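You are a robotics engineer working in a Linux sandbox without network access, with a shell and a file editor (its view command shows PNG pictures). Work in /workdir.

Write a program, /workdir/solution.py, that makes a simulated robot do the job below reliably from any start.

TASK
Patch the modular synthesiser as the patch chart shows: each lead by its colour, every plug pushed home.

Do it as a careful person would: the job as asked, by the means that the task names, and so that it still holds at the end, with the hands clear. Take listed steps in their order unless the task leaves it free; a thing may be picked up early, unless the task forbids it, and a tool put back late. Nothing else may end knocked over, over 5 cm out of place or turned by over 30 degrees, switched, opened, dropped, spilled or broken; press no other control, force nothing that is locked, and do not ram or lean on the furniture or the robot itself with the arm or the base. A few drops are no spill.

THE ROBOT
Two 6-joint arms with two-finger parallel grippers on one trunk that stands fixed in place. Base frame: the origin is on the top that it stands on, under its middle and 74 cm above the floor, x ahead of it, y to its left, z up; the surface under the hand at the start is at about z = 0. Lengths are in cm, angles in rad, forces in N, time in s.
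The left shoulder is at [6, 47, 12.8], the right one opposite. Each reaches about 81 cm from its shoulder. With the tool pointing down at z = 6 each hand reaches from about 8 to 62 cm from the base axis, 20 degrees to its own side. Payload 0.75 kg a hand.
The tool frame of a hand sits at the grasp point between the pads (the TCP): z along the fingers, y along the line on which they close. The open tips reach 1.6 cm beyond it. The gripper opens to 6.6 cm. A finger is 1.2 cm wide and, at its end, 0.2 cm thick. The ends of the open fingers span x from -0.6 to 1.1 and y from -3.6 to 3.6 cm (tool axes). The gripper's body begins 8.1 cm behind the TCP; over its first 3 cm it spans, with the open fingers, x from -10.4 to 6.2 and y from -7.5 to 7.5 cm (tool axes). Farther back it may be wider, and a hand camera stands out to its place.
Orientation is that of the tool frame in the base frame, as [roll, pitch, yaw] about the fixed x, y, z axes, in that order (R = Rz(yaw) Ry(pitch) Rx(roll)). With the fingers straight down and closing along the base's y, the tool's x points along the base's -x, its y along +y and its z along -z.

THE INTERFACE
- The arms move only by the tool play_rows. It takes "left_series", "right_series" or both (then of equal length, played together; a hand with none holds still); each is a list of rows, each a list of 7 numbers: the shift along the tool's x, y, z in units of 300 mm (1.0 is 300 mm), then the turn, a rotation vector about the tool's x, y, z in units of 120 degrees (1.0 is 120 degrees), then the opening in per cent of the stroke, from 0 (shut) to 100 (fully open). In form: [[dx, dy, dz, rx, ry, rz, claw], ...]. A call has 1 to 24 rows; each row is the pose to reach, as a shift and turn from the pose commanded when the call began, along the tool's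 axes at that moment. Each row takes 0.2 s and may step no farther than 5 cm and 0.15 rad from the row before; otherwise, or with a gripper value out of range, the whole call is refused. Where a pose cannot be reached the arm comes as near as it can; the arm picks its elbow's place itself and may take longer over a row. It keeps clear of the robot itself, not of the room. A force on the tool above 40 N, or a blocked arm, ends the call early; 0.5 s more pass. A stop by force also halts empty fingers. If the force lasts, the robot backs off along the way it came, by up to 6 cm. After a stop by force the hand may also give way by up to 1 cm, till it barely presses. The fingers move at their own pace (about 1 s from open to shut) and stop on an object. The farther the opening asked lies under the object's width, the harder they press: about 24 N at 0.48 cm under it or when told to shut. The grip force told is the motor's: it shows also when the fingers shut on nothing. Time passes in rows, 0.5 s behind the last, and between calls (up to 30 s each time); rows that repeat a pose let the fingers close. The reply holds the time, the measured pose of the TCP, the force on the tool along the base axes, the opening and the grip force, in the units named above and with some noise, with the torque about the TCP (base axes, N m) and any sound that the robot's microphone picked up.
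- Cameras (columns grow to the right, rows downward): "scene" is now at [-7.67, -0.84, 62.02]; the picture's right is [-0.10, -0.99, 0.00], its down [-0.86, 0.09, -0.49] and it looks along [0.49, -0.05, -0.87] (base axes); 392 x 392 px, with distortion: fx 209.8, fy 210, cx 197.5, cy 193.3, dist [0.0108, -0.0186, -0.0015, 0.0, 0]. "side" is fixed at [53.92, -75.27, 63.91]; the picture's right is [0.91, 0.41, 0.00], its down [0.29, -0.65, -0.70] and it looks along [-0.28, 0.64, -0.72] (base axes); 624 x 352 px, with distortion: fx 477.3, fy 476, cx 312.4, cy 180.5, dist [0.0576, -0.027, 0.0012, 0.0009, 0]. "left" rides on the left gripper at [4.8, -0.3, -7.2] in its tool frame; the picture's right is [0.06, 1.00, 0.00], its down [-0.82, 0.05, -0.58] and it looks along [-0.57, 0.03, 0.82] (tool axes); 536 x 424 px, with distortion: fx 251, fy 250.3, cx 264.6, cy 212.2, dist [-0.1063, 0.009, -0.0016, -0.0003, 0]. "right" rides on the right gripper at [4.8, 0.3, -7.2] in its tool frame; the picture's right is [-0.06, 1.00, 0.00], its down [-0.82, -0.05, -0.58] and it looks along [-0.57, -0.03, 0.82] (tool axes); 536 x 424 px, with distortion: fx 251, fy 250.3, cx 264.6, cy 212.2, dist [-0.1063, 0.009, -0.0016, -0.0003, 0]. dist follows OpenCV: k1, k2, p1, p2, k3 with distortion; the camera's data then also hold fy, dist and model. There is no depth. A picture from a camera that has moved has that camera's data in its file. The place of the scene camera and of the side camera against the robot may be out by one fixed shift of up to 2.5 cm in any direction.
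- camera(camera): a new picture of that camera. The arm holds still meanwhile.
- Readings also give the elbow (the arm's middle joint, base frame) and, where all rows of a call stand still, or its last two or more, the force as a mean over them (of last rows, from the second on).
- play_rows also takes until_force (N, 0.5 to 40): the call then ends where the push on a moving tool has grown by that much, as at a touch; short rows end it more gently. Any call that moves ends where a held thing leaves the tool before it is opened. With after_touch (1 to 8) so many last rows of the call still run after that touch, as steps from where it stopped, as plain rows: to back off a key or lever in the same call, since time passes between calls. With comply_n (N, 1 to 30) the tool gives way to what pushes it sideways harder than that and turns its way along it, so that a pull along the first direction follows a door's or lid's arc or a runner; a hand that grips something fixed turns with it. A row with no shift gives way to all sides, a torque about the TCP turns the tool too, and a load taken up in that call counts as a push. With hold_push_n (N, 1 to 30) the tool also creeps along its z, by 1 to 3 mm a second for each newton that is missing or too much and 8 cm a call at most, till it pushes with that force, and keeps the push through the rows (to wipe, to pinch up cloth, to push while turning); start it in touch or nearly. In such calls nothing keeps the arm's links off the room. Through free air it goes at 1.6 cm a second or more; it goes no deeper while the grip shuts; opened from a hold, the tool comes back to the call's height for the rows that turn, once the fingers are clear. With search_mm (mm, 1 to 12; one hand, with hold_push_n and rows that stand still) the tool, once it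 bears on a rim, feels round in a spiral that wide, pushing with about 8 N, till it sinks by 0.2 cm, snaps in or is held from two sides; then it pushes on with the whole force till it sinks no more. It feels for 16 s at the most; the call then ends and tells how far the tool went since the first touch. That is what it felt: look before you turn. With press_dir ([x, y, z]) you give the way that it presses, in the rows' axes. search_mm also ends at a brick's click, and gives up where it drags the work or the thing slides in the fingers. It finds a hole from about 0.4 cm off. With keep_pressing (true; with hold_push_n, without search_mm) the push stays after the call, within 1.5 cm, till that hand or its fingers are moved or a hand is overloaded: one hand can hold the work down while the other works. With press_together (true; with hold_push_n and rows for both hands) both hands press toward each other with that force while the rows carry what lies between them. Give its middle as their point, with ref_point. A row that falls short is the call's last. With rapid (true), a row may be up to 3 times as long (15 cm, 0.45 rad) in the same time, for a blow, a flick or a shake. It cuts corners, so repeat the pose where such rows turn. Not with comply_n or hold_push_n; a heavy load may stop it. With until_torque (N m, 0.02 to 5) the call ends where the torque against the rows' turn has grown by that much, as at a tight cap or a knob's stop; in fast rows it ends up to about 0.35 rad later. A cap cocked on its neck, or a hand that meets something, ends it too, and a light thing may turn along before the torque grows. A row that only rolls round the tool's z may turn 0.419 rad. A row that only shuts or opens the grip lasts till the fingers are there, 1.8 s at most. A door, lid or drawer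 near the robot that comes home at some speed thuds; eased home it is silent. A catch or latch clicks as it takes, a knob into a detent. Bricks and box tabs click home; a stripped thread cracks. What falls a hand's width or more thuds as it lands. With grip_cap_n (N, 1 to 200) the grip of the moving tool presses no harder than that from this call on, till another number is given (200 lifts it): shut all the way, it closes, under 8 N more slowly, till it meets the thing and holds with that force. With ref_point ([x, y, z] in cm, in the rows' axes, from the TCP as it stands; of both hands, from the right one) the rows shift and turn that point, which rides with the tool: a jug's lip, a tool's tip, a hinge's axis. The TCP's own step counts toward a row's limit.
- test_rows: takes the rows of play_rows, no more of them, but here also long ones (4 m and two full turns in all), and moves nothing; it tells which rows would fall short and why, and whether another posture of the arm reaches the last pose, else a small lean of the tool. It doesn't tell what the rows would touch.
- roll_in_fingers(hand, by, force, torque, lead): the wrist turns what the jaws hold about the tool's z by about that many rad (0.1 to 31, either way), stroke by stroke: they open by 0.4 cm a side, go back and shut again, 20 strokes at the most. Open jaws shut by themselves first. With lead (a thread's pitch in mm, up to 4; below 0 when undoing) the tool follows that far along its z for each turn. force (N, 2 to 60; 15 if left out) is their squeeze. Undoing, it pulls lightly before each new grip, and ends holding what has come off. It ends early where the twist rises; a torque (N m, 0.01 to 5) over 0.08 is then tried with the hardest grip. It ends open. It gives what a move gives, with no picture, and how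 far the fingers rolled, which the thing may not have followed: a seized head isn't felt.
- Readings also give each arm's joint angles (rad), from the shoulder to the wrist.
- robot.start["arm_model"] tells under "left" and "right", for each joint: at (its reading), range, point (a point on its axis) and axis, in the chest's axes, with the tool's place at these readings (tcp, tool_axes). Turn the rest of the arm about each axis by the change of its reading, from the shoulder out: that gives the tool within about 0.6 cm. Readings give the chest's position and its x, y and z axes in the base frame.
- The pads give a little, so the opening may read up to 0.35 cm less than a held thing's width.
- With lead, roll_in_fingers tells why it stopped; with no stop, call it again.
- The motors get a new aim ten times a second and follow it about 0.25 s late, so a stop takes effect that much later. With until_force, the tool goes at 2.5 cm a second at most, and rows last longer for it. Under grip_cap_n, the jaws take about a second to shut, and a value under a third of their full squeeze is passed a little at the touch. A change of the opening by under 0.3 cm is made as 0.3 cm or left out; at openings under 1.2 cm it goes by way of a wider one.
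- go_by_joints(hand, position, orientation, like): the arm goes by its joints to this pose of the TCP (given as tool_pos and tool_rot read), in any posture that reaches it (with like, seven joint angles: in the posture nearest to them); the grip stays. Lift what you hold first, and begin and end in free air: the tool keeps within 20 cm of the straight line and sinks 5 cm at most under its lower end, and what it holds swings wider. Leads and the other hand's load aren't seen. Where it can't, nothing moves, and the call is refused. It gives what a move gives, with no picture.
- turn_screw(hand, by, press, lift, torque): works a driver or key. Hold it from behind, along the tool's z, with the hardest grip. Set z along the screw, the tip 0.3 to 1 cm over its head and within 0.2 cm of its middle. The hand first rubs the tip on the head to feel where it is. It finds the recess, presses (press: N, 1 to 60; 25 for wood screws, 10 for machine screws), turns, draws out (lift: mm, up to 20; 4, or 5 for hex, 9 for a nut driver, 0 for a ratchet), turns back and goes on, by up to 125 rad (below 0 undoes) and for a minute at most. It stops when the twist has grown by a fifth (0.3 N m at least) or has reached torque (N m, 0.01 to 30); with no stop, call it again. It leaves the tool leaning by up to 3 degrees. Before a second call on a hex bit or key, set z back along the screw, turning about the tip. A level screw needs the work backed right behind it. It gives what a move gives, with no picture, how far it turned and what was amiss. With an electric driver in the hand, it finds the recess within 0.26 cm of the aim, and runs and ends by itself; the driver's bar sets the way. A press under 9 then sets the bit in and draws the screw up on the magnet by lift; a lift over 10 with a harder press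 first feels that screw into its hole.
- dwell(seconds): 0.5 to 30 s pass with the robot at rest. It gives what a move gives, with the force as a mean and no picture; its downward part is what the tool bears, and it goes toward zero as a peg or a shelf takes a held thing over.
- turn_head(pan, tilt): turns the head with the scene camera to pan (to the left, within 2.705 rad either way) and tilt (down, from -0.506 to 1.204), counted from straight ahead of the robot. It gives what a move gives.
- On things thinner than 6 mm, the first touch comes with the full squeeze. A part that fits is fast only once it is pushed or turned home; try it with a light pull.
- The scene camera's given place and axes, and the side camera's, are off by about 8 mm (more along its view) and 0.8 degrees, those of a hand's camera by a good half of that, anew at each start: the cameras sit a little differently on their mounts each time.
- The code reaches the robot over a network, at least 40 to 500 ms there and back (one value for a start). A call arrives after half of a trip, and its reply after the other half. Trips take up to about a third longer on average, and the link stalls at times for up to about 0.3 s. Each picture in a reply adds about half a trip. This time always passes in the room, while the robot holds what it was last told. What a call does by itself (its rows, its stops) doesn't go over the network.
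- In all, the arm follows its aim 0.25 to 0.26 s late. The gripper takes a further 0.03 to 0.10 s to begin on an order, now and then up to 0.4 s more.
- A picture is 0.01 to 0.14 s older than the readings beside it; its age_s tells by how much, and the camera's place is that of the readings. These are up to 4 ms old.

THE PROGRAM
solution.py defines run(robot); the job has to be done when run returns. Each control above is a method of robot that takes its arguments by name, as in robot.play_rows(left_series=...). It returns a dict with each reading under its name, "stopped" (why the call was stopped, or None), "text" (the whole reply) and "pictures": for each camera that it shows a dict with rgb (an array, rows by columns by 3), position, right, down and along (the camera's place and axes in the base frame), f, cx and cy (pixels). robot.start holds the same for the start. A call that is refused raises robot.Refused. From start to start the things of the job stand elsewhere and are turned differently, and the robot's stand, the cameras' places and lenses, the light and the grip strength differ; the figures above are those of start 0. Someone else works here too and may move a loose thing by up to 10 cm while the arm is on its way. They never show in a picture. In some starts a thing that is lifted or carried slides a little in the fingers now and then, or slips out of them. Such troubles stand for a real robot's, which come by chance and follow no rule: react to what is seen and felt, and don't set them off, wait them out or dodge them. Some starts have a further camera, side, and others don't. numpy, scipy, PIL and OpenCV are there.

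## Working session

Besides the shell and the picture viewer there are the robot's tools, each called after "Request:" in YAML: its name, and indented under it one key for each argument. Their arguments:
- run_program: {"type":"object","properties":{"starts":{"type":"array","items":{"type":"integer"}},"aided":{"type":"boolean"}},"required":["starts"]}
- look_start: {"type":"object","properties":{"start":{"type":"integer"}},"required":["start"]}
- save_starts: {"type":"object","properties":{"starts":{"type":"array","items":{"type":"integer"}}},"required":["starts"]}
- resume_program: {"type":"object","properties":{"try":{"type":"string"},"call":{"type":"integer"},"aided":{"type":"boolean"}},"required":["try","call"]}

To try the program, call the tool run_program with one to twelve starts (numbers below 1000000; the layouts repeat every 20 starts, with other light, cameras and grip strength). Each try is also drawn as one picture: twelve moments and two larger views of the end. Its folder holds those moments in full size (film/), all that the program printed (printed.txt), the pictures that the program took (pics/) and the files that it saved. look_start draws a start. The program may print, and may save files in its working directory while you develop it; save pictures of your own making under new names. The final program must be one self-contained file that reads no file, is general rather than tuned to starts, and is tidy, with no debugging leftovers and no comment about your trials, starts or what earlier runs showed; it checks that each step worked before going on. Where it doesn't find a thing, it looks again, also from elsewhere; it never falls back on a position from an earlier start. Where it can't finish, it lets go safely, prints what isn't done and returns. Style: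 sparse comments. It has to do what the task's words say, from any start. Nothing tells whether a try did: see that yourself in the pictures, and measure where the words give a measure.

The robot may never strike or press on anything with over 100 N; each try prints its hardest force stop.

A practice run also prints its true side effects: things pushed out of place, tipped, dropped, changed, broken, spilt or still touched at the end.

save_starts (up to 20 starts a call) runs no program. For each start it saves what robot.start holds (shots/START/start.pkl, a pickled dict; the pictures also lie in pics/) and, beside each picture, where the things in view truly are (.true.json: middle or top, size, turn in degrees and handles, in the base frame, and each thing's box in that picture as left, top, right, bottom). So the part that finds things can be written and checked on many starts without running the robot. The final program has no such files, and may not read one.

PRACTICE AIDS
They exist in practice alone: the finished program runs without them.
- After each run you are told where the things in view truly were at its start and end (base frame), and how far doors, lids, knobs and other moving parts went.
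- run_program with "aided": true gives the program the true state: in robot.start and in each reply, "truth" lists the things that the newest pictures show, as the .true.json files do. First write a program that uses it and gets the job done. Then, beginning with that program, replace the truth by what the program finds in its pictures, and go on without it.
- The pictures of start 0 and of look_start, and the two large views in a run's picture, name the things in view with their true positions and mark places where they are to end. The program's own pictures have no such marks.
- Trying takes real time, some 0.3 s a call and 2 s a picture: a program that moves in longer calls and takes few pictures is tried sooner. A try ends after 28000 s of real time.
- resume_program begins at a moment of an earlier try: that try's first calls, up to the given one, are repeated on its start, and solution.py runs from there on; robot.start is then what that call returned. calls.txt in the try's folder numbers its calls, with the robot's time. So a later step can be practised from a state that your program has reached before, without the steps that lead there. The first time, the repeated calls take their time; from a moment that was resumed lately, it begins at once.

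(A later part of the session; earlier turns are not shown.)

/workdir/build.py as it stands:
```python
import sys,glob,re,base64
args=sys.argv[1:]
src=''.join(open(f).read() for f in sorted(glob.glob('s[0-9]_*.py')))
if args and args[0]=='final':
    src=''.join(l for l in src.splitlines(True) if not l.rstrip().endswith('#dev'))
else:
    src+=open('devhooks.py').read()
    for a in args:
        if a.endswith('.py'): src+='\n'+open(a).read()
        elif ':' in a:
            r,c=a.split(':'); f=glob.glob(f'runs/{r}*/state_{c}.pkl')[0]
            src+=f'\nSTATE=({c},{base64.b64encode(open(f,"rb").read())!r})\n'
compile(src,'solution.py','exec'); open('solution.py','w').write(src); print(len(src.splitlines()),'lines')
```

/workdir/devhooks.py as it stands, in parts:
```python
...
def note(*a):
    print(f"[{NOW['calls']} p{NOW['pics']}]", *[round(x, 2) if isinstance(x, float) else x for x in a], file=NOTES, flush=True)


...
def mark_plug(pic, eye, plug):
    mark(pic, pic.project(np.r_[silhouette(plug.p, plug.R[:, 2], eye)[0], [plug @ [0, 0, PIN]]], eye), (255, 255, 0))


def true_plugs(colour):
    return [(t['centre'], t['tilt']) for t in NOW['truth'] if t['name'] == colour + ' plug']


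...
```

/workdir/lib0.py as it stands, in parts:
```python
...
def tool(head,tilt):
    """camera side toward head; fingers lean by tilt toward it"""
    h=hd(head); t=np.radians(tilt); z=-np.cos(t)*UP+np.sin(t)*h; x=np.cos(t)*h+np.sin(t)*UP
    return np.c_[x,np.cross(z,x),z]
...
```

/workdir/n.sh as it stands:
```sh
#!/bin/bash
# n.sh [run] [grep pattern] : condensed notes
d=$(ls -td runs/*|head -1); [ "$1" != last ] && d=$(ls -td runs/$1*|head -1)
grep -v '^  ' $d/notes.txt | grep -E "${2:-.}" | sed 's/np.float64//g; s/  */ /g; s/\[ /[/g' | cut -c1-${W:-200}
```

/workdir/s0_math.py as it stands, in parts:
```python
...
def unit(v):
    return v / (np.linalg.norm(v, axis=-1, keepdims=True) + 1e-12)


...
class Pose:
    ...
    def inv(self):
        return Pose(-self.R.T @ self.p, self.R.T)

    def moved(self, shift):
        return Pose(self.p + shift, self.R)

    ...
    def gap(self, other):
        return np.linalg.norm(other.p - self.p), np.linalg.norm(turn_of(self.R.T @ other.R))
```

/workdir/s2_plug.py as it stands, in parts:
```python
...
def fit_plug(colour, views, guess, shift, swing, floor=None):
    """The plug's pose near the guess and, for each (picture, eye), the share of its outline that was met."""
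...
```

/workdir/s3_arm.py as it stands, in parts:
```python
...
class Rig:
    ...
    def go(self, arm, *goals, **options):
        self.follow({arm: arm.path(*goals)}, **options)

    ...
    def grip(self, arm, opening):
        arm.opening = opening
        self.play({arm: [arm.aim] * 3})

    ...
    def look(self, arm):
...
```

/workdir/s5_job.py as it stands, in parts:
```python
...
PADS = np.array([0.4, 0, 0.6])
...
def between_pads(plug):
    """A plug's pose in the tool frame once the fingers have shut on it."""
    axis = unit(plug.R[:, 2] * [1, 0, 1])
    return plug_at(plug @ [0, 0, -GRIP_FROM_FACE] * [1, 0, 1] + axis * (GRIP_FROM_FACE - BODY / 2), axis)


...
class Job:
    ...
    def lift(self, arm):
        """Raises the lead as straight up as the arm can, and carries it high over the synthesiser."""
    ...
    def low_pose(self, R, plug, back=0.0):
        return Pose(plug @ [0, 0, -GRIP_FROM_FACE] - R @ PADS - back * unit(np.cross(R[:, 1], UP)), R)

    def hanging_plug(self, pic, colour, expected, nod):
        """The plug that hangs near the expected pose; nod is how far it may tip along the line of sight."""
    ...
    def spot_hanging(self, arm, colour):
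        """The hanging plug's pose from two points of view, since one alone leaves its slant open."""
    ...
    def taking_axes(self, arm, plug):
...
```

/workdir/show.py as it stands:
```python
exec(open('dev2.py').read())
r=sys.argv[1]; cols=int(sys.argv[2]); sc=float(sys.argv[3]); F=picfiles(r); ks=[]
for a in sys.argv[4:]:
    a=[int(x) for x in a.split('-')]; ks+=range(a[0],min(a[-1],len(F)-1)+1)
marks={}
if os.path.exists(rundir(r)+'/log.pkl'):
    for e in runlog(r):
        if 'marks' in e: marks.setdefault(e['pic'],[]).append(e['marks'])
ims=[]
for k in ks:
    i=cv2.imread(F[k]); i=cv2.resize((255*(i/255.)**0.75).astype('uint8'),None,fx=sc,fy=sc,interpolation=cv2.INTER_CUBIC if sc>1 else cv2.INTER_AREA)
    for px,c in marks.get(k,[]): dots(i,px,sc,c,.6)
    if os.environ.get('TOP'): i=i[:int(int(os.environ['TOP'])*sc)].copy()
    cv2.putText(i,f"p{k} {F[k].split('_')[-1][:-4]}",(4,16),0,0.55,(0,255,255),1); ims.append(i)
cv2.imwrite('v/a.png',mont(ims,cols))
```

Request:
run_program:
  starts: [0,21]
  aided: true

```text
start 0: the program ran to its end; ended at 651 s after 485 calls; force stops 0; side effects: synth purple lead b is still touched; picture: runs/022_start0/film.png
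truly, at the start (base frame, cm): red synth lead middle [29.1, 23.5, 0.2]; red plug middle [21.3, 22.4, 0.5], turned 112.0 degrees; red plug middle [22.6, 19.0, 0.5], turned 112.0 degrees; yellow synth lead middle [21.3, -23.7, 0.2]; yellow plug middle [13.4, -23.0, 0.5], turned 98.0 degrees; yellow plug middle [13.9, -26.6, 0.5], turned 98.0 degrees; blue synth lead middle [48.4, 27.7, 0.2]; blue plug middle [41.3, 31.3, 0.5], turned 77.0 degrees; blue plug middle [40.5, 27.8, 0.5], turned 76.0 degrees; green synth lead middle [47.9, -41.6, 0.2]; green plug middle [42.3, -36.0, 0.5], turned 58.0 degrees; green plug middle [40.4, -39.1, 0.5], turned 58.0 degrees; purple synth lead middle [49.4, 23.9, 0.4]; purple plug middle [41.4, 23.4, 0.5], turned 105.0 degrees; purple plug middle [42.5, 20.3, 0.5], turned 104.0 degrees; modular synthesiser middle [30.2, -3.7, 3.1], turned -77.0 degrees
truly, at the end (base frame, cm): red synth lead middle [31.5, 7.2, 11.4]; red plug middle [27.3, 8.6, 6.1], turned 108.0 degrees; red plug middle [28.5, 3.7, 6.1], turned 113.0 degrees; yellow synth lead middle [25.4, 2.7, 13.0]; yellow plug middle [29.7, -1.3, 6.1], turned 171.0 degrees; yellow plug middle [23.3, 7.7, 6.1], turned 11.0 degrees; blue synth lead middle [26.4, -2.8, 11.8]; blue plug middle [30.9, -6.2, 6.1], turned -180.0 degrees; blue plug middle [24.4, 2.7, 6.1], turned 32.0 degrees; green synth lead middle [28.7, -10.2, 13.3]; green plug middle [32.1, -11.1, 6.1], turned 162.0 degrees; green plug middle [26.8, -7.2, 6.1], turned -2.0 degrees; purple synth lead middle [20.6, 0.4, 31.3]; purple plug middle [19.3, 0.3, 19.0], turned 43.0 degrees; purple plug middle [20.5, -6.8, 36.9], turned 169.0 degrees; modular synthesiser middle [30.2, -3.7, 3.1], turned -77.0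 degrees
Setback: the hanging plug was missed.
Setback: the hanging plug was missed.
Setback: the hanging plug was missed.
Setback: the hanging plug was missed.
Setback: the hanging plug was missed.
Setback: the hanging plug was missed.
Setback: the left hand cannot reach [15.   4.2 22.1].
RuntimeError: too many setbacks

start 21: the program ran to its end; ended at 221 s after 136 calls; force stops 0; side effects: synth red lead b is still touched; picture: runs/022_start21/film.png
truly, at the start (base frame, cm): red synth lead middle [40.8, 23.0, 0.2]; red plug middle [33.0, 21.4, 0.5], turned 115.0 degrees; red plug middle [34.6, 18.1, 0.5], turned 115.0 degrees; yellow synth lead middle [19.8, -18.8, 0.2]; yellow plug middle [12.2, -20.9, 0.5], turned 119.0 degrees; yellow plug middle [14.0, -24.1, 0.5], turned 119.0 degrees; blue synth lead middle [32.4, 20.8, 0.6]; blue plug middle [24.9, 22.9, 0.5], turned 86.0 degrees; blue plug middle [24.6, 19.3, 0.5], turned 86.0 degrees; green synth lead middle [47.2, -33.1, 0.2]; green plug middle [42.7, -29.2, 0.5], turned 73.0 degrees; green plug middle [41.6, -32.7, 0.5], turned 73.0 degrees; purple synth lead middle [57.2, 17.1, 0.2]; purple plug middle [49.4, 18.1, 0.5], turned 96.0 degrees; purple plug middle [49.7, 14.6, 0.5], turned 95.0 degrees; modular synthesiser middle [32.6, -3.9, 3.1], turned -102.0 degrees
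truly, at the end (base frame, cm): red synth lead middle [12.9, -12.5, 33.1]; red plug middle [12.2, -10.6, 20.8], turned -121.0 degrees; red plug middle [16.4, -7.7, 43.4], turned 147.0 degrees; yellow synth lead middle [19.8, -18.8, 0.2]; yellow plug middle [12.2, -20.9, 0.5], turned 119.0 degrees; yellow plug middle [14.0, -24.1, 0.5], turned 119.0 degrees; blue synth lead middle [37.5, 17.1, 0.5]; blue plug middle [43.2, 22.8, 0.5], turned 122.0 degrees; blue plug middle [45.7, 17.8, 0.5], turned 112.0 degrees; green synth lead middle [47.2, -33.1, 0.2]; green plug middle [42.7, -29.2, 0.5], turned 73.0 degrees; green plug middle [41.6, -32.7, 0.5], turned 73.0 degrees; purple synth lead middle [57.2, 17.1, 0.2]; purple plug middle [49.4, 18.1, 0.5], turned 96.0 degrees; purple plug middle [49.7, 14.6, 0.5], turned 95.0 degrees
Setback: the hanging plug was missed.
Setback: the hanging plug was missed.
Setback: the hanging plug was missed.
Setback: the hanging plug was missed.
Setback: the hanging plug was missed.
Setback: the hanging plug was missed.
Setback: the right hand cannot reach [19.  0. 42.].
RuntimeError: too many setbacks
```

```bash
cd /workdir; ls -ltd --time-style=full-iso runs/* | head -3; for r in 022 023; do echo == $r; W=150 ./n.sh $r 'SETB|CHECK|taken|axes|leaning|HOVER|NO SNAP|proud|Error|real time|pinch'; done
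```

```text
drwxr-xr-x 4 agent agent 4096 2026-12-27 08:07:49.406113930 +0000 runs/022_start0
drwxr-xr-x 4 agent agent 4096 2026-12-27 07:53:18.590072300 +0000 runs/022_start21
drwxr-xr-x 4 agent agent 4096 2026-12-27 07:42:52.562042371 +0000 runs/021_start0
== 022
[9 p6] pinch left 1 0
[15 p8] pinched 0.86 [1.2 -2.6 9.1] [0.18 -0.15 0.34]
[16 p8] CHECKPOINT red t 24.1
[21 p10] axes 39.79 52.55 [0.71 0.43 0.56]
[26 p12] taken 0.77 [1.94 0. 1.68] 51.57
[26 p12] CHECKPOINT red t 39.4
[30 p12] CHECKPOINT red t 49.1
[34 p14] axes -62.54 69.24 [0.69 -0.43 0.58]
[39 p16] taken 0.55 [2.02 -0. 1.46] 50.15
[41 p16] SETBACK the hanging plug was missed
[41 p16] CHECKPOINT red t 63.1
[45 p18] axes -62.54 69.24 [0.69 -0.43 0.59]
[52 p21] taken 0.81 [1.47 0. 1.68] 48.95
[52 p21] CHECKPOINT red t 76.2
[56 p21] CHECKPOINT over (0, 0) t 85.4
[63 p25] HOVER [0.28 0.03 0.77] 1.02 angle 55.59
[68 p27] HOVER [-0.02 0.15 0.55] 0.34 angle 55.47
[83 p28] proud red (0, 0) [((-0.02), 0.92)]
[83 p28] CHECKPOINT red t 111.1
[86 p28] CHECKPOINT over (1, 0) t 121.5
[93 p32] HOVER [-0.18 0.18 0.93] 1.57 angle 52.08
[98 p34] HOVER [0.14 -0.03 0.6 ] 0.61 angle 52.19
[113 p35] proud red (1, 0) [((-0.02), 0.98)]
[113 p35] CHECKPOINT red t 147.8
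[115 p36] pinch right 1 -10
[121 p38] pinched 0.81 [-1.5 -1.8 -0.5] [0.09 0.04 0.35]
[122 p38] CHECKPOINT yellow t 165.2
[127 p40] axes -58.98 60.84 [0.73 -0.34 0.59]
[132 p42] taken 0.81 [1.95 0. 1.67] 50.75
[132 p42] CHECKPOINT yellow t 180.7
[136 p42] CHECKPOINT yellow t 190.7
[140 p44] axes 68.72 55.3 [0.77 -0.14 0.62]
[147 p47] taken 0.64 [1.98 -0. 1.89] 51.16
[149 p47] SETBACK the hanging plug was missed
[149 p47] CHECKPOINT yellow t 206.4
[153 p49] axes 70.21 52.55 [0.74 -0.13 0.66]
[162 p53] taken 0.64 [1.86 0. 1.57] 48.15
[164 p53] SETBACK the hanging plug was missed
[164 p53] CHECKPOINT yellow t 224.1
[168 p55] axes 68.72 55.3 [0.76 -0.14 0.63]
[175 p58] taken 0.81 [2.01 -0. 1.85] 50.42
[175 p58] CHECKPOINT yellow t 237.3
[179 p58] CHECKPOINT over (2, 0) t 246.5
[186 p62] HOVER [0.05 -0.01 0.37] 0.86 angle 45.77
[198 p64] NO SNAP [-0.25 -0.05 -0. ]
[206 p68] HOVER [0.02 0.21 0.72] 2.24 angle 44.52
[221 p69] proud yellow (2, 0) [((-0.03), 0.96)]
[221 p69] CHECKPOINT yellow t 290.3
[223 p69] CHECKPOINT over (0, 1) t 297.5
[230 p73] HOVER [0.05 0.12 0.69] 0.32 angle 51.6
[245 p74] proud yellow (0, 1) [((0.01), 0.98)]
[245 p74] CHECKPOINT yellow t 319.7
[247 p75] pinch left 1 0
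[253 p77] pinched 0.86 [1.3 -4.9 9. ] [-0.28 -0.99 0.29]
[254 p77] CHECKPOINT blue t 335.5
[259 p79] axes 45.22 63.63 [0.74 0.23 0.64]
[264 p81] taken 0.64 [1.87 0. 1.65] 49.4
[266 p81] SETBACK the hanging plug was missed
[266 p81] CHECKPOINT blue t 354.9
[270 p83] axes 41.28 55.3 [0.73 0.26 0.63]
[274 p85] leaning back
[279 p87] taken 0.84 [1.62 0. 1.65] 54.9
[279 p87] CHECKPOINT blue t 367.7
[283 p87] CHECKPOINT blue t 377.5
[287 p89] axes -68.72 55.3 [0.75 0.12 0.65]
[292 p91] taken 0.84 [1.78 0. 1.69] 49.13
[292 p91] CHECKPOINT blue t 389.1
[296 p91] CHECKPOINT over (3, 0) t 398.1
[303 p95] HOVER [-0.04 0.2 0.68] 1.11 angle 50.96
[319 p96] proud blue (3, 0) [((-0.01), 0.8)]
[319 p96] CHECKPOINT blue t 422.2
[321 p96] CHECKPOINT over (1, 1) t 427.7
[328 p100] HOVER [0.09 0.15 0.62] 1.18 angle 47.8
[343 p101] proud blue (1, 1) [((0.02), 0.96)]
[343 p101] CHECKPOINT blue t 450.9
[345 p102] pinch right 1 0
[351 p104] pinched 0.81 [-2.6 2.5 9.1] [0.17 0.53 0.23]
[352 p104] CHECKPOINT green t 466.7
[358 p106] axes -42.67 58.06 [0.73 -0.36 0.58]
[363 p108] taken 0.59 [1.88 0. 1.68] 51.46
[365 p108] SETBACK the hanging plug was missed
[365 p108] CHECKPOINT green t 486.7
[369 p110] axes -42.67 58.06 [0.71 -0.33 0.62]
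[374 p112] taken 0.62 [2.04 0. 1.75] 48.75
[376 p112] SETBACK the hanging plug was missed
[376 p112] CHECKPOINT green t 499.6
[380 p114] axes -43.98 60.84 [0.7 -0.34 0.62]
[387 p117] taken 0.84 [1.34 0. 1.56] 47.87
[387 p117] CHECKPOINT green t 511.1
[391 p117] CHECKPOINT green t 521.1
[395 p119] axes 39.79 52.55 [0.69 0.46 0.57]
[400 p121] taken 0.77 [1.92 0. 1.7 ] 50.43
[400 p121] CHECKPOINT green t 531.6
[404 p121] CHECKPOINT over (4, 0) t 540.9
[411 p125] HOVER [-0.08 -0.07 0.78] 1.33 angle 53.58
[425 p126] proud green (4, 0) [((-0.02), 0.98)]
[425 p126] CHECKPOINT green t 560.2
[428 p126] CHECKPOINT over (3, 1) t 569.9
[435 p130] HOVER [0.09 0.08 0.62] 3.23 angle 51.77
[452 p131] proud green (3, 1) [((0.0), 0.92)]
[452 p131] CHECKPOINT green t 596.3
[454 p132] pinch left 1 0
[460 p134] pinched 0.86 [0.8 -2.1 6.2] [0.11 -0.48 0.29]
[461 p134] CHECKPOINT purple t 611.3
[466 p136] axes 65.72 77.71 [0.74 0.2 0.64]
[471 p138] taken 0.84 [1.82 0. 1.88] 47.31
[471 p138] CHECKPOINT purple t 628.2
[475 p138] CHECKPOINT purple t 638.5
[479 p140] axes -61.41 66.43 [0.72 -0.34 0.61]
[484 p142] taken 0.64 [2.05 -0. 1.59] 50.04
[485 p142] SETBACK the left hand cannot reach [15. 4.2 22.1]
RuntimeError: too many setbacks
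[485 p142] t 651.0 real time 1189.27 cpu 24.35
== 023ls: cannot access 'runs/023*': No such file or directory
grep: /notes.txt: No such file or directory
```

```bash
cd /workdir; cat > n.sh <<'EOF'
#!/bin/bash
# n.sh [run] [grep pattern] : condensed notes
d=$(ls -td runs/*|head -1); [ "$1" != last ] && d=$(ls -td runs/$1*|head -1)
grep -v '^  ' $d/notes.txt | grep -E "${2:-.}" | sed 's/np.float64//g; s/  */ /g; s/\[ /[/g' | cut -c1-${W:-200}
EOF
W=150 ./n.sh 022_start21 'SETB|taken|axes|leaning|pinch|take |hanging' | head -70; python3 show.py 022_start0 5 0.75 16 21 47 53 58 81 87 108 117 142
```

```text
[9 p6] pinch left 1 -10
[15 p8] pinched 0.79 [1.5 -1.6 1.2] [-0.12 -0.21 0.76]
[19 p9] hanging 0.36 [21.08 -0.69 18.59] [-0.09 0.07 -0.99] 0.98 [([20.7, 4.7, 38.6], 61), ([21.4, -0.5, 19.4], 9)]
[21 p10] hanging 0.36 [20.38 -2.67 18.65] [-0.07 0.11 -0.99] 0.9 [([20.8, 4.7, 38.6], 61), ([19.6, -1.8, 19.4], 6)]
[21 p10] hanging 0.36 [20.39 -2.66 18.65] [-0.06 0.12 -0.99] 0.9 [([20.8, 4.7, 38.6], 61), ([19.6, -1.8, 19.4], 6)]
[21 p10] axes 41.28 55.3 [0.68 0.43 0.59]
[21 p10] take 1.28 0.17 11.7
[23 p11] hanging 0.36 [20.37 -2.43 18.84] [-0.07 0.13 -0.99] 0.9 [([20.8, 4.7, 38.6], 61), ([19.6, -1.8, 19.4], 6)]
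[23 p11] take 3.19 0.01 9.14
[25 p12] hanging 0.36 [20.32 -2.29 18.86] [-0.08 0.13 -0.99] 0.76 [([20.8, 4.7, 38.6], 61), ([19.6, -1.8, 19.4], 6)]
[26 p12] taken 0.58 [2.02 0. 1.78] 49.21
[28 p12] SETBACK the hanging plug was missed
[30 p13] hanging 0.36 [18.89 -2.24 18.92] [-0.13 0.09 -0.99] 1.0 [([20.8, 4.7, 38.6], 61), ([19.5, -1.8, 19.4], 7)]
[32 p14] hanging 0.36 [20.17 -2.83 18.54] [-0.09 0.11 -0.99] 1.0 [([20.8, 4.7, 38.6], 61), ([19.5, -1.8, 19.4], 7)]
[32 p14] hanging 0.36 [20.2 -2.8 18.53] [-0.14 0.07 -0.99] 0.96 [([20.8, 4.7, 38.6], 61), ([19.5, -1.8, 19.4], 7)]
[32 p14] axes 39.79 52.55 [0.69 0.47 0.55]
[32 p14] take 3.02 0.17 11.27
[34 p15] hanging 0.36 [20.06 -2.45 18.82] [-0.14 0.07 -0.99] 0.94 [([20.8, 4.7, 38.6], 61), ([19.5, -1.8, 19.4], 7)]
[34 p15] take 3.18 0.0 8.65
[36 p16] hanging 0.36 [20.01 -2.34 18.92] [-0.14 0.08 -0.99] 0.84 [([20.8, 4.7, 38.6], 61), ([19.5, -1.8, 19.4], 7)]
[37 p16] taken 0.61 [1.97 0. 1.67] 51.35
[39 p16] SETBACK the hanging plug was missed
[41 p17] hanging 0.36 [18.77 -2.34 18.9 ] [-0.12 0.09 -0.99] 1.0 [([20.8, 4.7, 38.6], 61), ([19.4, -1.9, 19.4], 7)]
[43 p18] hanging 0.36 [20.06 -2.86 18.47] [-0.1 0.1 -0.99] 0.96 [([20.8, 4.6, 38.6], 61), ([19.4, -1.9, 19.4], 7)]
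[43 p18] hanging 0.36 [20.08 -2.84 18.46] [-0.14 0.07 -0.99] 0.94 [([20.8, 4.6, 38.6], 61), ([19.4, -1.9, 19.4], 7)]
[43 p18] axes 39.79 52.55 [0.69 0.47 0.55]
[43 p18] take 3.21 0.17 11.37
[45 p19] hanging 0.36 [20.03 -2.44 18.79] [-0.14 0.07 -0.99] 0.96 [([20.8, 4.6, 38.6], 61), ([19.4, -1.9, 19.4], 7)]
[45 p19] take 3.33 0.01 8.65
[47 p20] hanging 0.36 [19.91 -2.4 18.88] [-0.15 0.08 -0.99] 0.82 [([20.8, 4.6, 38.6], 61), ([19.4, -1.9, 19.4], 7)]
[48 p20] taken 0.54 [2.05 0. 1.46] 51.51
[50 p20] SETBACK the hanging plug was missed
[61 p23] pinch left 1 0
[67 p25] pinched 0.79 [0.1 1.2 0.5] [-0.07 0.01 0.82]
[71 p26] hanging 0.36 [18.76 -1.33 20. ] [-0.12 0.14 -0.98] 0.94 [([20.6, 4.6, 39.2], 49), ([19.1, -1.2, 20.8], 8)]
[73 p27] hanging 0.36 [19.93 -2.44 19.86] [-0.07 0.12 -0.99] 0.96 [([20.6, 4.6, 39.2], 49), ([19.2, -1.5, 20.8], 7)]
[73 p27] hanging 0.36 [19.93 -2.43 19.82] [-0.2 0.03 -0.98] 0.86 [([20.6, 4.6, 39.2], 49), ([19.2, -1.5, 20.8], 7)]
[73 p27] axes 85.21 52.55 [0.78 -0.13 0.61]
[73 p27] take 3.98 0.8 11.91
[75 p28] hanging 0.36 [19.92 -1.37 21.34] [-0.17 0.02 -0.99] 0.86 [([20.6, 4.6, 39.2], 49), ([19.2, -1.5, 20.8], 7)]
[75 p28] take 4.07 0.03 7.82
[77 p29] hanging 0.36 [19.66 -1.43 21.26] [-0.17 0.02 -0.99] 0.8 [([20.7, 4.6, 39.2], 49), ([19.2, -1.5, 20.8], 7)]
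[77 p29] take 0.66 0.01 7.89
[79 p30] hanging 0.36 [19.71 -1.52 21.29] [-0.17 0.03 -0.98] 0.84 [([20.7, 4.6, 39.2], 49), ([19.2, -1.5, 20.8], 7)]
[80 p30] taken 0.79 [1.55 -0. 1.61] 51.74
[86 p31] hanging 0.36 [14.18 0.53 23.69] [0.46 -0.09 -0.88] 0.42 [([18.3, -0.7, 21.1], 20), ([20.7, -6.2, 37.2], 30)]
[86 p31] hanging 0.36 [16.72 -0.94 20.17] [0.05 0.01 -1. ] 0.92 [([18.3, -0.7, 21.1], 20), ([20.7, -6.2, 37.2], 30)]
[86 p31] hanging 0.36 [14.04 1.59 24.29] [0.47 -0.01 -0.88] 0.38 [([18.3, -0.7, 21.1], 20), ([20.7, -6.2, 37.2], 30)]
[88 p32] hanging 0.36 [10.39 -2.8 17.01] [0.61 -0.04 -0.79] 0.18 [([18.3, -0.7, 21.1], 20), ([20.7, -6.2, 37.2], 30)]
[88 p32] hanging 0.36 [18.98 -0.44 19.6 ] [0.06 -0.12 -0.99] 0.98 [([18.3, -0.7, 21.1], 20), ([20.7, -6.2, 37.2], 30)]
[88 p32] hanging 0.36 [19.01 -0.46 19.59] [0.08 -0.14 -0.99] 0.98 [([18.3, -0.7, 21.1], 20), ([20.7, -6.2, 37.2], 30)]
[88 p32] axes -43.98 60.84 [0.71 -0.33 0.62]
[88 p32] take 4.1 0.21 9.89
[90 p33] hanging 0.36 [19.08 -0.52 20.23] [0.11 -0.12 -0.99] 0.98 [([18.3, -0.7, 21.1], 20), ([20.7, -6.2, 37.2], 30)]
[90 p33] hanging 0.36 [14.78 -1.88 16.44] [0.68 -0.17 -0.71] 0.24 [([18.3, -0.7, 21.1], 20), ([20.7, -6.2, 37.2], 30)]
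[90 p33] take 3.33 0.01 6.76
[92 p34] hanging 0.36 [19.16 -0.38 20.45] [0.11 -0.13 -0.99] 0.86 [([18.3, -0.6, 21.1], 20), ([20.7, -6.2, 37.2], 30)]
[92 p34] hanging 0.36 [15.92 -3.46 17.67] [0.62 -0.15 -0.77] 0.26 [([18.3, -0.6, 21.1], 20), ([20.7, -6.2, 37.2], 30)]
[93 p34] taken 0.47 [1.92 0. 1.74] 49.15
[95 p34] SETBACK the hanging plug was missed
[97 p35] hanging 0.36 [14.02 0.87 24.05] [0.45 -0.05 -0.89] 0.38 [([18.3, -0.8, 20.9], 19), ([20.7, -6.1, 37.2], 30)]
[97 p35] hanging 0.36 [16.7 -1.05 19.8 ] [0.03 0.02 -1. ] 0.84 [([18.3, -0.8, 20.9], 19), ([20.7, -6.1, 37.2], 30)]
[97 p35] hanging 0.36 [13.89 1.86 24.6 ] [0.47 0. -0.88] 0.44 [([18.3, -0.8, 20.9], 19), ([20.7, -6.1, 37.2], 30)]
[99 p36] hanging 0.36 [10.3 -2.45 16.75] [0.61 -0.06 -0.79] 0.22 [([18.3, -0.8, 20.9], 19), ([20.7, -6.1, 37.2], 30)]
[99 p36] hanging 0.36 [19.09 -0.58 19.36] [0.03 -0.12 -0.99] 1.0 [([18.3, -0.8, 20.9], 19), ([20.7, -6.1, 37.2], 30)]
[99 p36] hanging 0.36 [19.06 -0.56 19.36] [0.07 -0.15 -0.99] 1.0 [([18.3, -0.8, 20.9], 19), ([20.7, -6.1, 37.2], 30)]
[99 p36] axes -43.98 60.84 [0.71 -0.34 0.61]
[99 p36] take 4.1 0.21 9.85
[101 p37] hanging 0.36 [19.04 -0.55 20. ] [0.1 -0.13 -0.99] 0.98 [([18.3, -0.8, 20.9], 19), ([20.7, -6.1, 37.2], 30)]
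[101 p37] hanging 0.36 [14.71 -1.7 16.37] [0.65 -0.16 -0.74] 0.24 [([18.3, -0.8, 20.9], 19), ([20.7, -6.1, 37.2], 30)]
```

View /workdir/v/a.png

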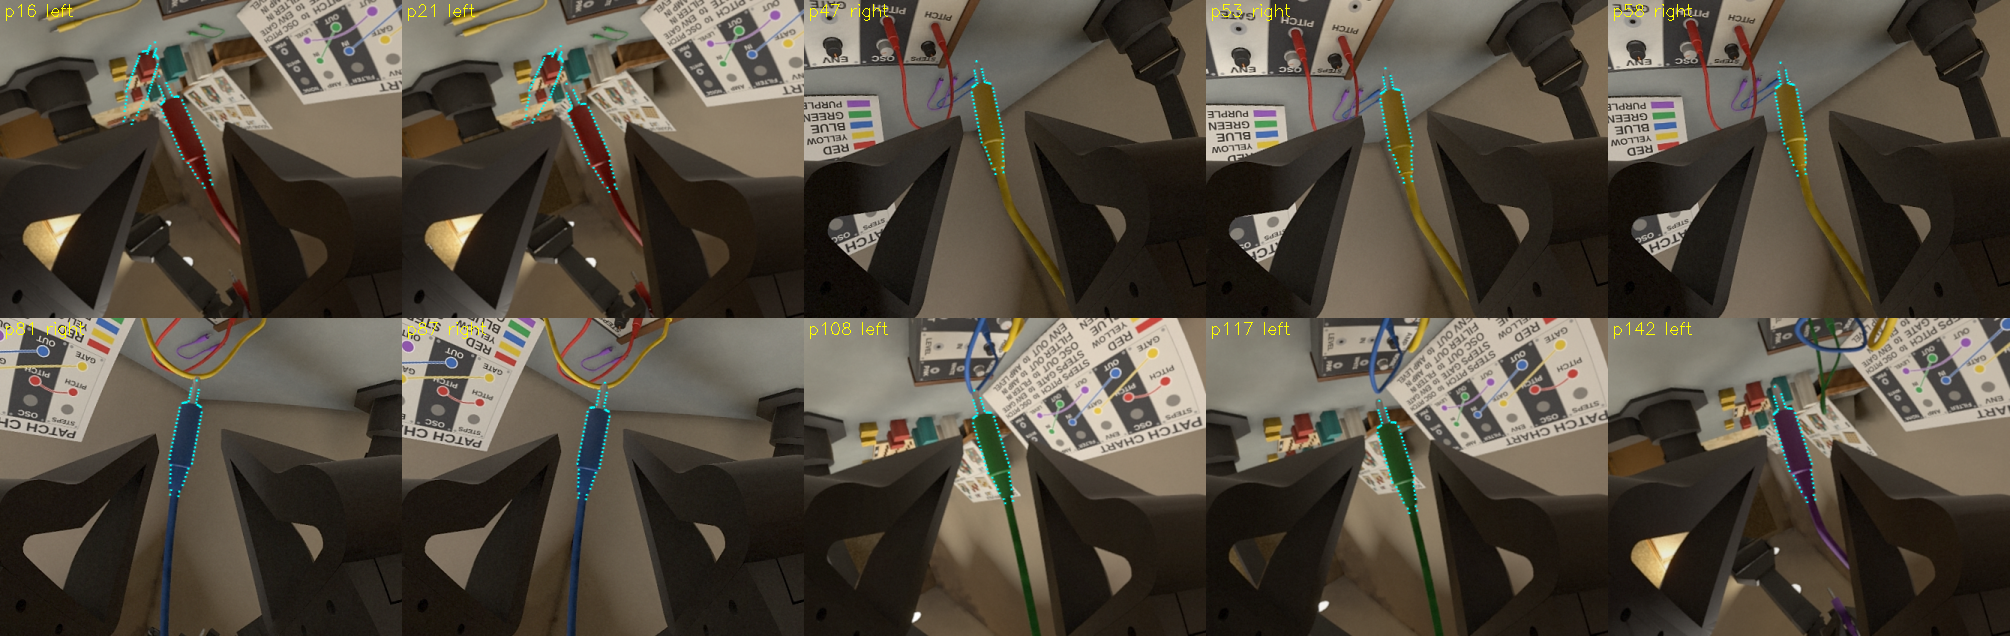

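```bash
cd /workdir && cat > e7.py <<'EOF'
def resumed(job):
    rig=job.rig; arm=rig.right; colour='red'
    job.lift(rig.left)
    plug=job.spot_hanging(arm,colour); R=job.taking_axes(arm,plug)
    arm.opening=3.2
    rig.go(arm,job.low_pose(R,plug,3),speed=2)
    plug=job.hanging_plug(rig.look(arm),colour,plug,0.015)
    for deep,low in ((0,0),(-.4,0),(-.8,0),(.4,0),(0,.5),(0,-.4),(-.4,.4),(-.4,-.4),(.4,.5)):
        arm.opening=3.2
        rig.grip(arm,3.2)
        for k in range(3):
            ax=unit((plug.R[:,2]@R)*[1,0,1]); goal=job.low_pose(R,plug).moved(R@(low*ax+deep*np.array([-ax[2],0,ax[0]])))
            if k and arm.tool.gap(goal)[0]<0.2: break
            rig.go(arm,goal,speed=2)
            plug=job.hanging_plug(rig.look(arm),colour,plug,0.015) or plug
        pre=between_pads(arm.tool.inv()@plug)
        rig.grip(arm,0)
        pic=rig.look(arm)
        post,(share,)=fit_plug(colour,[(pic,pic.pose)],pic.tool@pre,0.4,0.1); mark_plug(pic,pic.pose,post)
        post=pic.tool.inv()@post
        def desc(p):
            a=p.R[:,2]; return f'face {p.p} ang {np.degrees(np.arctan2(a[0],a[2])):.0f} z0 {p.p[2]-(p.p[0]-.4)*a[2]/a[0]:.2f} s {(p.p-PADS)@a:.2f}'
        note('TRIAL',deep,low,'w',arm.width,'pre',desc(pre),'post',desc(post),share,true_plugs(colour)[0:2])
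EOF
python3 build.py e7.py 022_start21:16
```

```text
1637 lines
```

Request:
resume_program:
  try: "022_start21"
  call: 16
  aided: true

```text
start 21: the program ran to its end; ended at 94 s after 74 calls; force stops 0; side effects: synth red lead a is still touched; synth red lead b is still touched; picture: runs/023_start21/film.png
truly, at the start (base frame, cm): red synth lead middle [40.8, 23.0, 0.2]; red plug middle [33.0, 21.4, 0.5], turned 115.0 degrees; red plug middle [34.6, 18.1, 0.5], turned 115.0 degrees; yellow synth lead middle [19.8, -18.8, 0.2]; yellow plug middle [12.2, -20.9, 0.5], turned 119.0 degrees; yellow plug middle [14.0, -24.1, 0.5], turned 119.0 degrees; blue synth lead middle [32.4, 20.8, 0.6]; blue plug middle [24.9, 22.9, 0.5], turned 86.0 degrees; blue plug middle [24.6, 19.3, 0.5], turned 86.0 degrees; green synth lead middle [47.2, -33.1, 0.2]; green plug middle [42.7, -29.2, 0.5], turned 73.0 degrees; green plug middle [41.6, -32.7, 0.5], turned 73.0 degrees; purple synth lead middle [57.2, 17.1, 0.2]; purple plug middle [49.4, 18.1, 0.5], turned 96.0 degrees; purple plug middle [49.7, 14.6, 0.5], turned 95.0 degrees; modular synthesiser middle [32.6, -3.9, 3.1], turned -102.0 degrees
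truly, at the end (base frame, cm): red synth lead middle [20.3, -1.5, 31.7]; red plug middle [20.9, 4.6, 38.6], turned -3.0 degrees; red plug middle [19.4, -2.5, 19.1], turned 137.0 degrees; yellow synth lead middle [19.8, -18.8, 0.2]; yellow plug middle [12.2, -20.9, 0.5], turned 119.0 degrees; yellow plug middle [14.0, -24.1, 0.5], turned 119.0 degrees; blue synth lead middle [37.5, 17.1, 0.5]; blue plug middle [43.2, 22.8, 0.5], turned 122.0 degrees; blue plug middle [45.7, 17.8, 0.5], turned 112.0 degrees; green synth lead middle [47.2, -33.1, 0.2]; green plug middle [42.7, -29.2, 0.5], turned 73.0 degrees; green plug middle [41.6, -32.7, 0.5], turned 73.0 degrees; purple synth lead middle [57.2, 17.1, 0.2]; purple plug middle [49.4, 18.1, 0.5], turned 96.0 degrees; purple plug middle [49.7, 14.6, 0.5], turned 95.0 degrees; modular synthesiser middle [32.6, -3.9, 3.1], turned -102.0 degrees
```

```bash
cd /workdir && W=220 ./n.sh last 'TRIAL|Error|Setb'
```

```text
[30 p6] TRIAL 0 0 w 0.61 pre face [1.6 0. 1.72] ang 49 z0 0.68 s 1.64 post face [2.05 0.03 1.55] ang 50 z0 0.16 s 1.87 0.8 [([20.8, 4.7, 38.7], 61), ([19.8, -2.2, 19.4], 19)]
[39 p10] TRIAL -0.4 0 w 0.79 pre face [1.71 0. 2.27] ang 49 z0 1.15 s 2.08 post face [2.14 0.02 2.17] ang 51 z0 0.76 s 2.34 0.62 [([20.8, 4.6, 38.7], 61), ([19.5, -2.0, 19.4], 19)]
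[48 p14] TRIAL -0.8 0 w 0.83 pre face [0.74 0. 2.25] ang 49 z0 1.95 s 1.34 post face [0.83 -0.05 1.89] ang 48 z0 1.50 s 1.19 0.74 [([20.8, 4.6, 38.6], 61), ([19.4, -1.9, 19.6], 22)]
[57 p18] TRIAL 0.4 0 w 0.5 pre face [2.02 0. 1.4 ] ang 49 z0 -0.00 s 1.75 post face [2.61 0.02 1.34] ang 50 z0 -0.51 s 2.17 0.8 [([20.8, 4.6, 38.6], 61), ([19.5, -2.3, 19.0], 20)]
[62 p20] TRIAL 0 0.5 w 0.61 pre face [1.26 0. 1.45] ang 49 z0 0.70 s 1.21 post face [1.6 -0.01 1.09] ang 46 z0 -0.07 s 1.21 0.7 [([20.8, 4.6, 38.6], 61), ([19.5, -2.2, 19.4], 19)]
[69 p23] TRIAL 0 -0.4 w 0.61 pre face [1.92 0. 2.07] ang 49 z0 0.78 s 2.11 post face [2.55 0.07 1.89] ang 50 z0 0.12 s 2.48 0.7 [([20.9, 4.6, 38.6], 61), ([19.4, -2.5, 19.1], 18)]
[74 p25] TRIAL -0.4 0.4 w 0.83 pre face [1.06 0. 1.79] ang 49 z0 1.22 s 1.28 post face [1.39 0.01 1.46] ang 48 z0 0.57 s 1.31 0.7 [([20.9, 4.6, 38.6], 61), ([19.4, -2.3, 19.3], 17)]
[81 p28] TRIAL -0.4 -0.4 w 0.79 pre face [1.67 0. 2.3 ] ang 50 z0 1.22 s 2.07 post face [2.08 0.05 2.07] ang 51 z0 0.71 s 2.23 0.66 [([20.9, 4.6, 38.6], 61), ([19.6, -2.5, 19.3], 18)]
[90 p32] TRIAL 0.4 0.5 w 0.58 pre face [1.42 0. 1.02] ang 50 z0 0.16 s 1.05 post face [1.71 0. 1.04] ang 47 z0 -0.19 s 1.26 0.72 [([20.9, 4.6, 38.6], 61), ([19.4, -2.5, 19.1], 20)]
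```

```bash
cd /workdir && W=170 ./n.sh 022_start21 'SETB|taken|axes|leaning|pinch|lying|closer|CHECK|synth|chart' | tail -32; W=170 ./n.sh 022_start0 '^\[(18[6-9]|19[0-9]|20[0-9]|21[0-9]) ' | grep -v -E 'panel|lowered'
```

```text
[63 p24] closer [13.93 11.21 0.13] [-0.48 0.88 -0.03] 0.94
[65 p25] closer [14.37 11.34 0.1 ] [-0.48 0.88 -0.05] 0.8
[67 p25] pinched 0.79 [0.1 1.2 0.5] [-0.07 0.01 0.82]
[68 p25] CHECKPOINT red t 106.5
[73 p27] axes 85.21 52.55 [0.78 -0.13 0.61]
[80 p30] taken 0.79 [1.55 -0. 1.61] 51.74
[80 p30] CHECKPOINT red t 125.5
[84 p30] CHECKPOINT red t 135.2
[88 p32] axes -43.98 60.84 [0.71 -0.33 0.62]
[93 p34] taken 0.47 [1.92 0. 1.74] 49.15
[95 p34] SETBACK the hanging plug was missed
[95 p34] CHECKPOINT red t 149.2
[99 p36] axes -43.98 60.84 [0.71 -0.34 0.61]
[104 p38] taken 0.47 [1.9 0. 1.58] 49.45
[106 p38] SETBACK the hanging plug was missed
[106 p38] CHECKPOINT red t 162.6
[110 p40] axes -45.22 63.63 [0.73 -0.34 0.58]
[115 p42] taken 0.5 [1.84 0. 1.58] 51.69
[117 p42] SETBACK the hanging plug was missed
[124 p43] synth 256 0.92 [32.27 -3.63 4.96]
[124 p43] chart 491 0.99 [50.31 -13.9 0.79]
[124 p43] CHECKPOINT red t 195.7
[126 p44] synth 257 0.93 [32.3 -3.64 4.93]
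[126 p44] chart 491 0.99 [50.31 -13.9 0.79]
[128 p45] lying [11.37 -0.15 0.95] [0.69 0.72 -0.01] [[0.96], [0.56]]
[128 p45] lying [14.44 -7.56 0.96] [0.51 0.86 0. ] [[0.92], [0.68]]
[128 p45] pinch right -1 0
[130 p46] closer [15.52 -7.88 0.34] [0.53 0.85 0. ] 0.94
[132 p47] closer [15.78 -7.91 0.43] [0.54 0.84 0.01] 0.9
[134 p47] pinched 0.83 [-3.5 2.8 12.6] [-0.69 0.42 0.27]
[135 p47] CHECKPOINT red t 217.1
[136 p47] SETBACK the right hand cannot reach [19. 0. 42.]
[186 p62] plug [0.78, 0.28] in hand [2.12 -0.21 1.74] [0.71 -0.11 0.69] face [-2.51 0.07 1.77] axis [0.01 0.01] [([29.6, -1.3, 7.9], 3), ([33.6, 7.9, 13.1], 6)]
[186 p62] HOVER [0.05 -0.01 0.37] 0.86 angle 45.77
[187 p62] push [-0.07 -0.08 -0.11] [0.4 -0.9 1.8] 0.81
[188 p62] push [-0.13 0.18 -0.15] [-2. -0.3 4.1] 0.81
[189 p62] push [0.08 0.11 -0.2 ] [-0.8 0.9 7.6] 0.81
[190 p62] stir [0.16 -0.1 -0.24] [-0.4 -4.5 5.8] 0.79
[191 p62] push [0.17 -0.07 -0.24] [-0.1 -5.9 9.2] 0.79
[192 p62] stir [0.27 -0.06 -0.29] [-0.8 -3.1 9.7] 0.77
[193 p62] push [0.25 -0.08 -0.31] [2. -1.1 10.5] 0.77
[194 p62] stir [0.12 -0.16 -0.39] [-1.1 -6.7 12.4] 0.79
[195 p62] push [0.14 -0.11 -0.38] [0.6 -4.6 15.8] 0.77
[198 p64] plug [0.86, 0.3] in hand [2.08 -0.01 1.44] [0.75 0.02 0.67] face [-2.61 0.12 1.39] axis [-0.12 -0.06] [([29.9, -1.3, 7.5], 8), ([33.5, 7.9, 12.9], 6)]
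[198 p64] NO SNAP [-0.25 -0.05 -0. ]
[201 p66] plug [0.76, 0.3] in hand [2.06 0. 1.51] [0.72 0.02 0.69] face [-2.08 -1.19 5.47] axis [-0.12 -0.03] [([28.6, -2.1, 11.6], 8), ([33.5, 7.9, 12.9], 6)]
[206 p68] plug [0.8, 0.24] in hand [2.04 -0.02 1.58] [0.7 0.02 0.71] face [-2.52 0.25 2.12] axis [0. 0.04] [([29.8, -1.3, 8.3], 3), ([33.5, 7.9, 12.9], 6)]
[206 p68] HOVER [0.02 0.21 0.72] 2.24 angle 44.52
[207 p68] push [-0.05 -0.09 0.34] [0.5 0.1 3.5] 0.75
[208 p68] push [-0.08 -0.04 -0.03] [-0.7 0.2 2.6] 0.75
[209 p68] push [-0.04 0.01 -0.28] [-1.1 -1.9 4.6] 0.75
[210 p68] push [0.04 0.04 -0.49] [-1. -1.1 6.1] 0.75
[211 p68] push [0.14 0.13 -0.61] [-1.5 0.2 7.3] 0.75
[212 p68] push [0.12 0.07 -0.96] [-0.2 3.8 7.2] 0.7
[213 p68] push [0.13 0.06 -1.05] [2.1 1.1 8.3] 0.7
[214 p68] push [0.08 -0.01 -1.14] [3.1 5.1 10.3] 0.68
[215 p68] push [0.08 -0.03 -1.15] [4.4 1.3 11.5] 0.68
[216 p68] push [0.08 -0.03 -1.16] [2.7 2.8 15.3] 0.68
[217 p68] TEXT ['heard: snap']
[217 p68] stir [0.11 -0.04 -1.65] [3.8 2.8 11. ] 0.66
```

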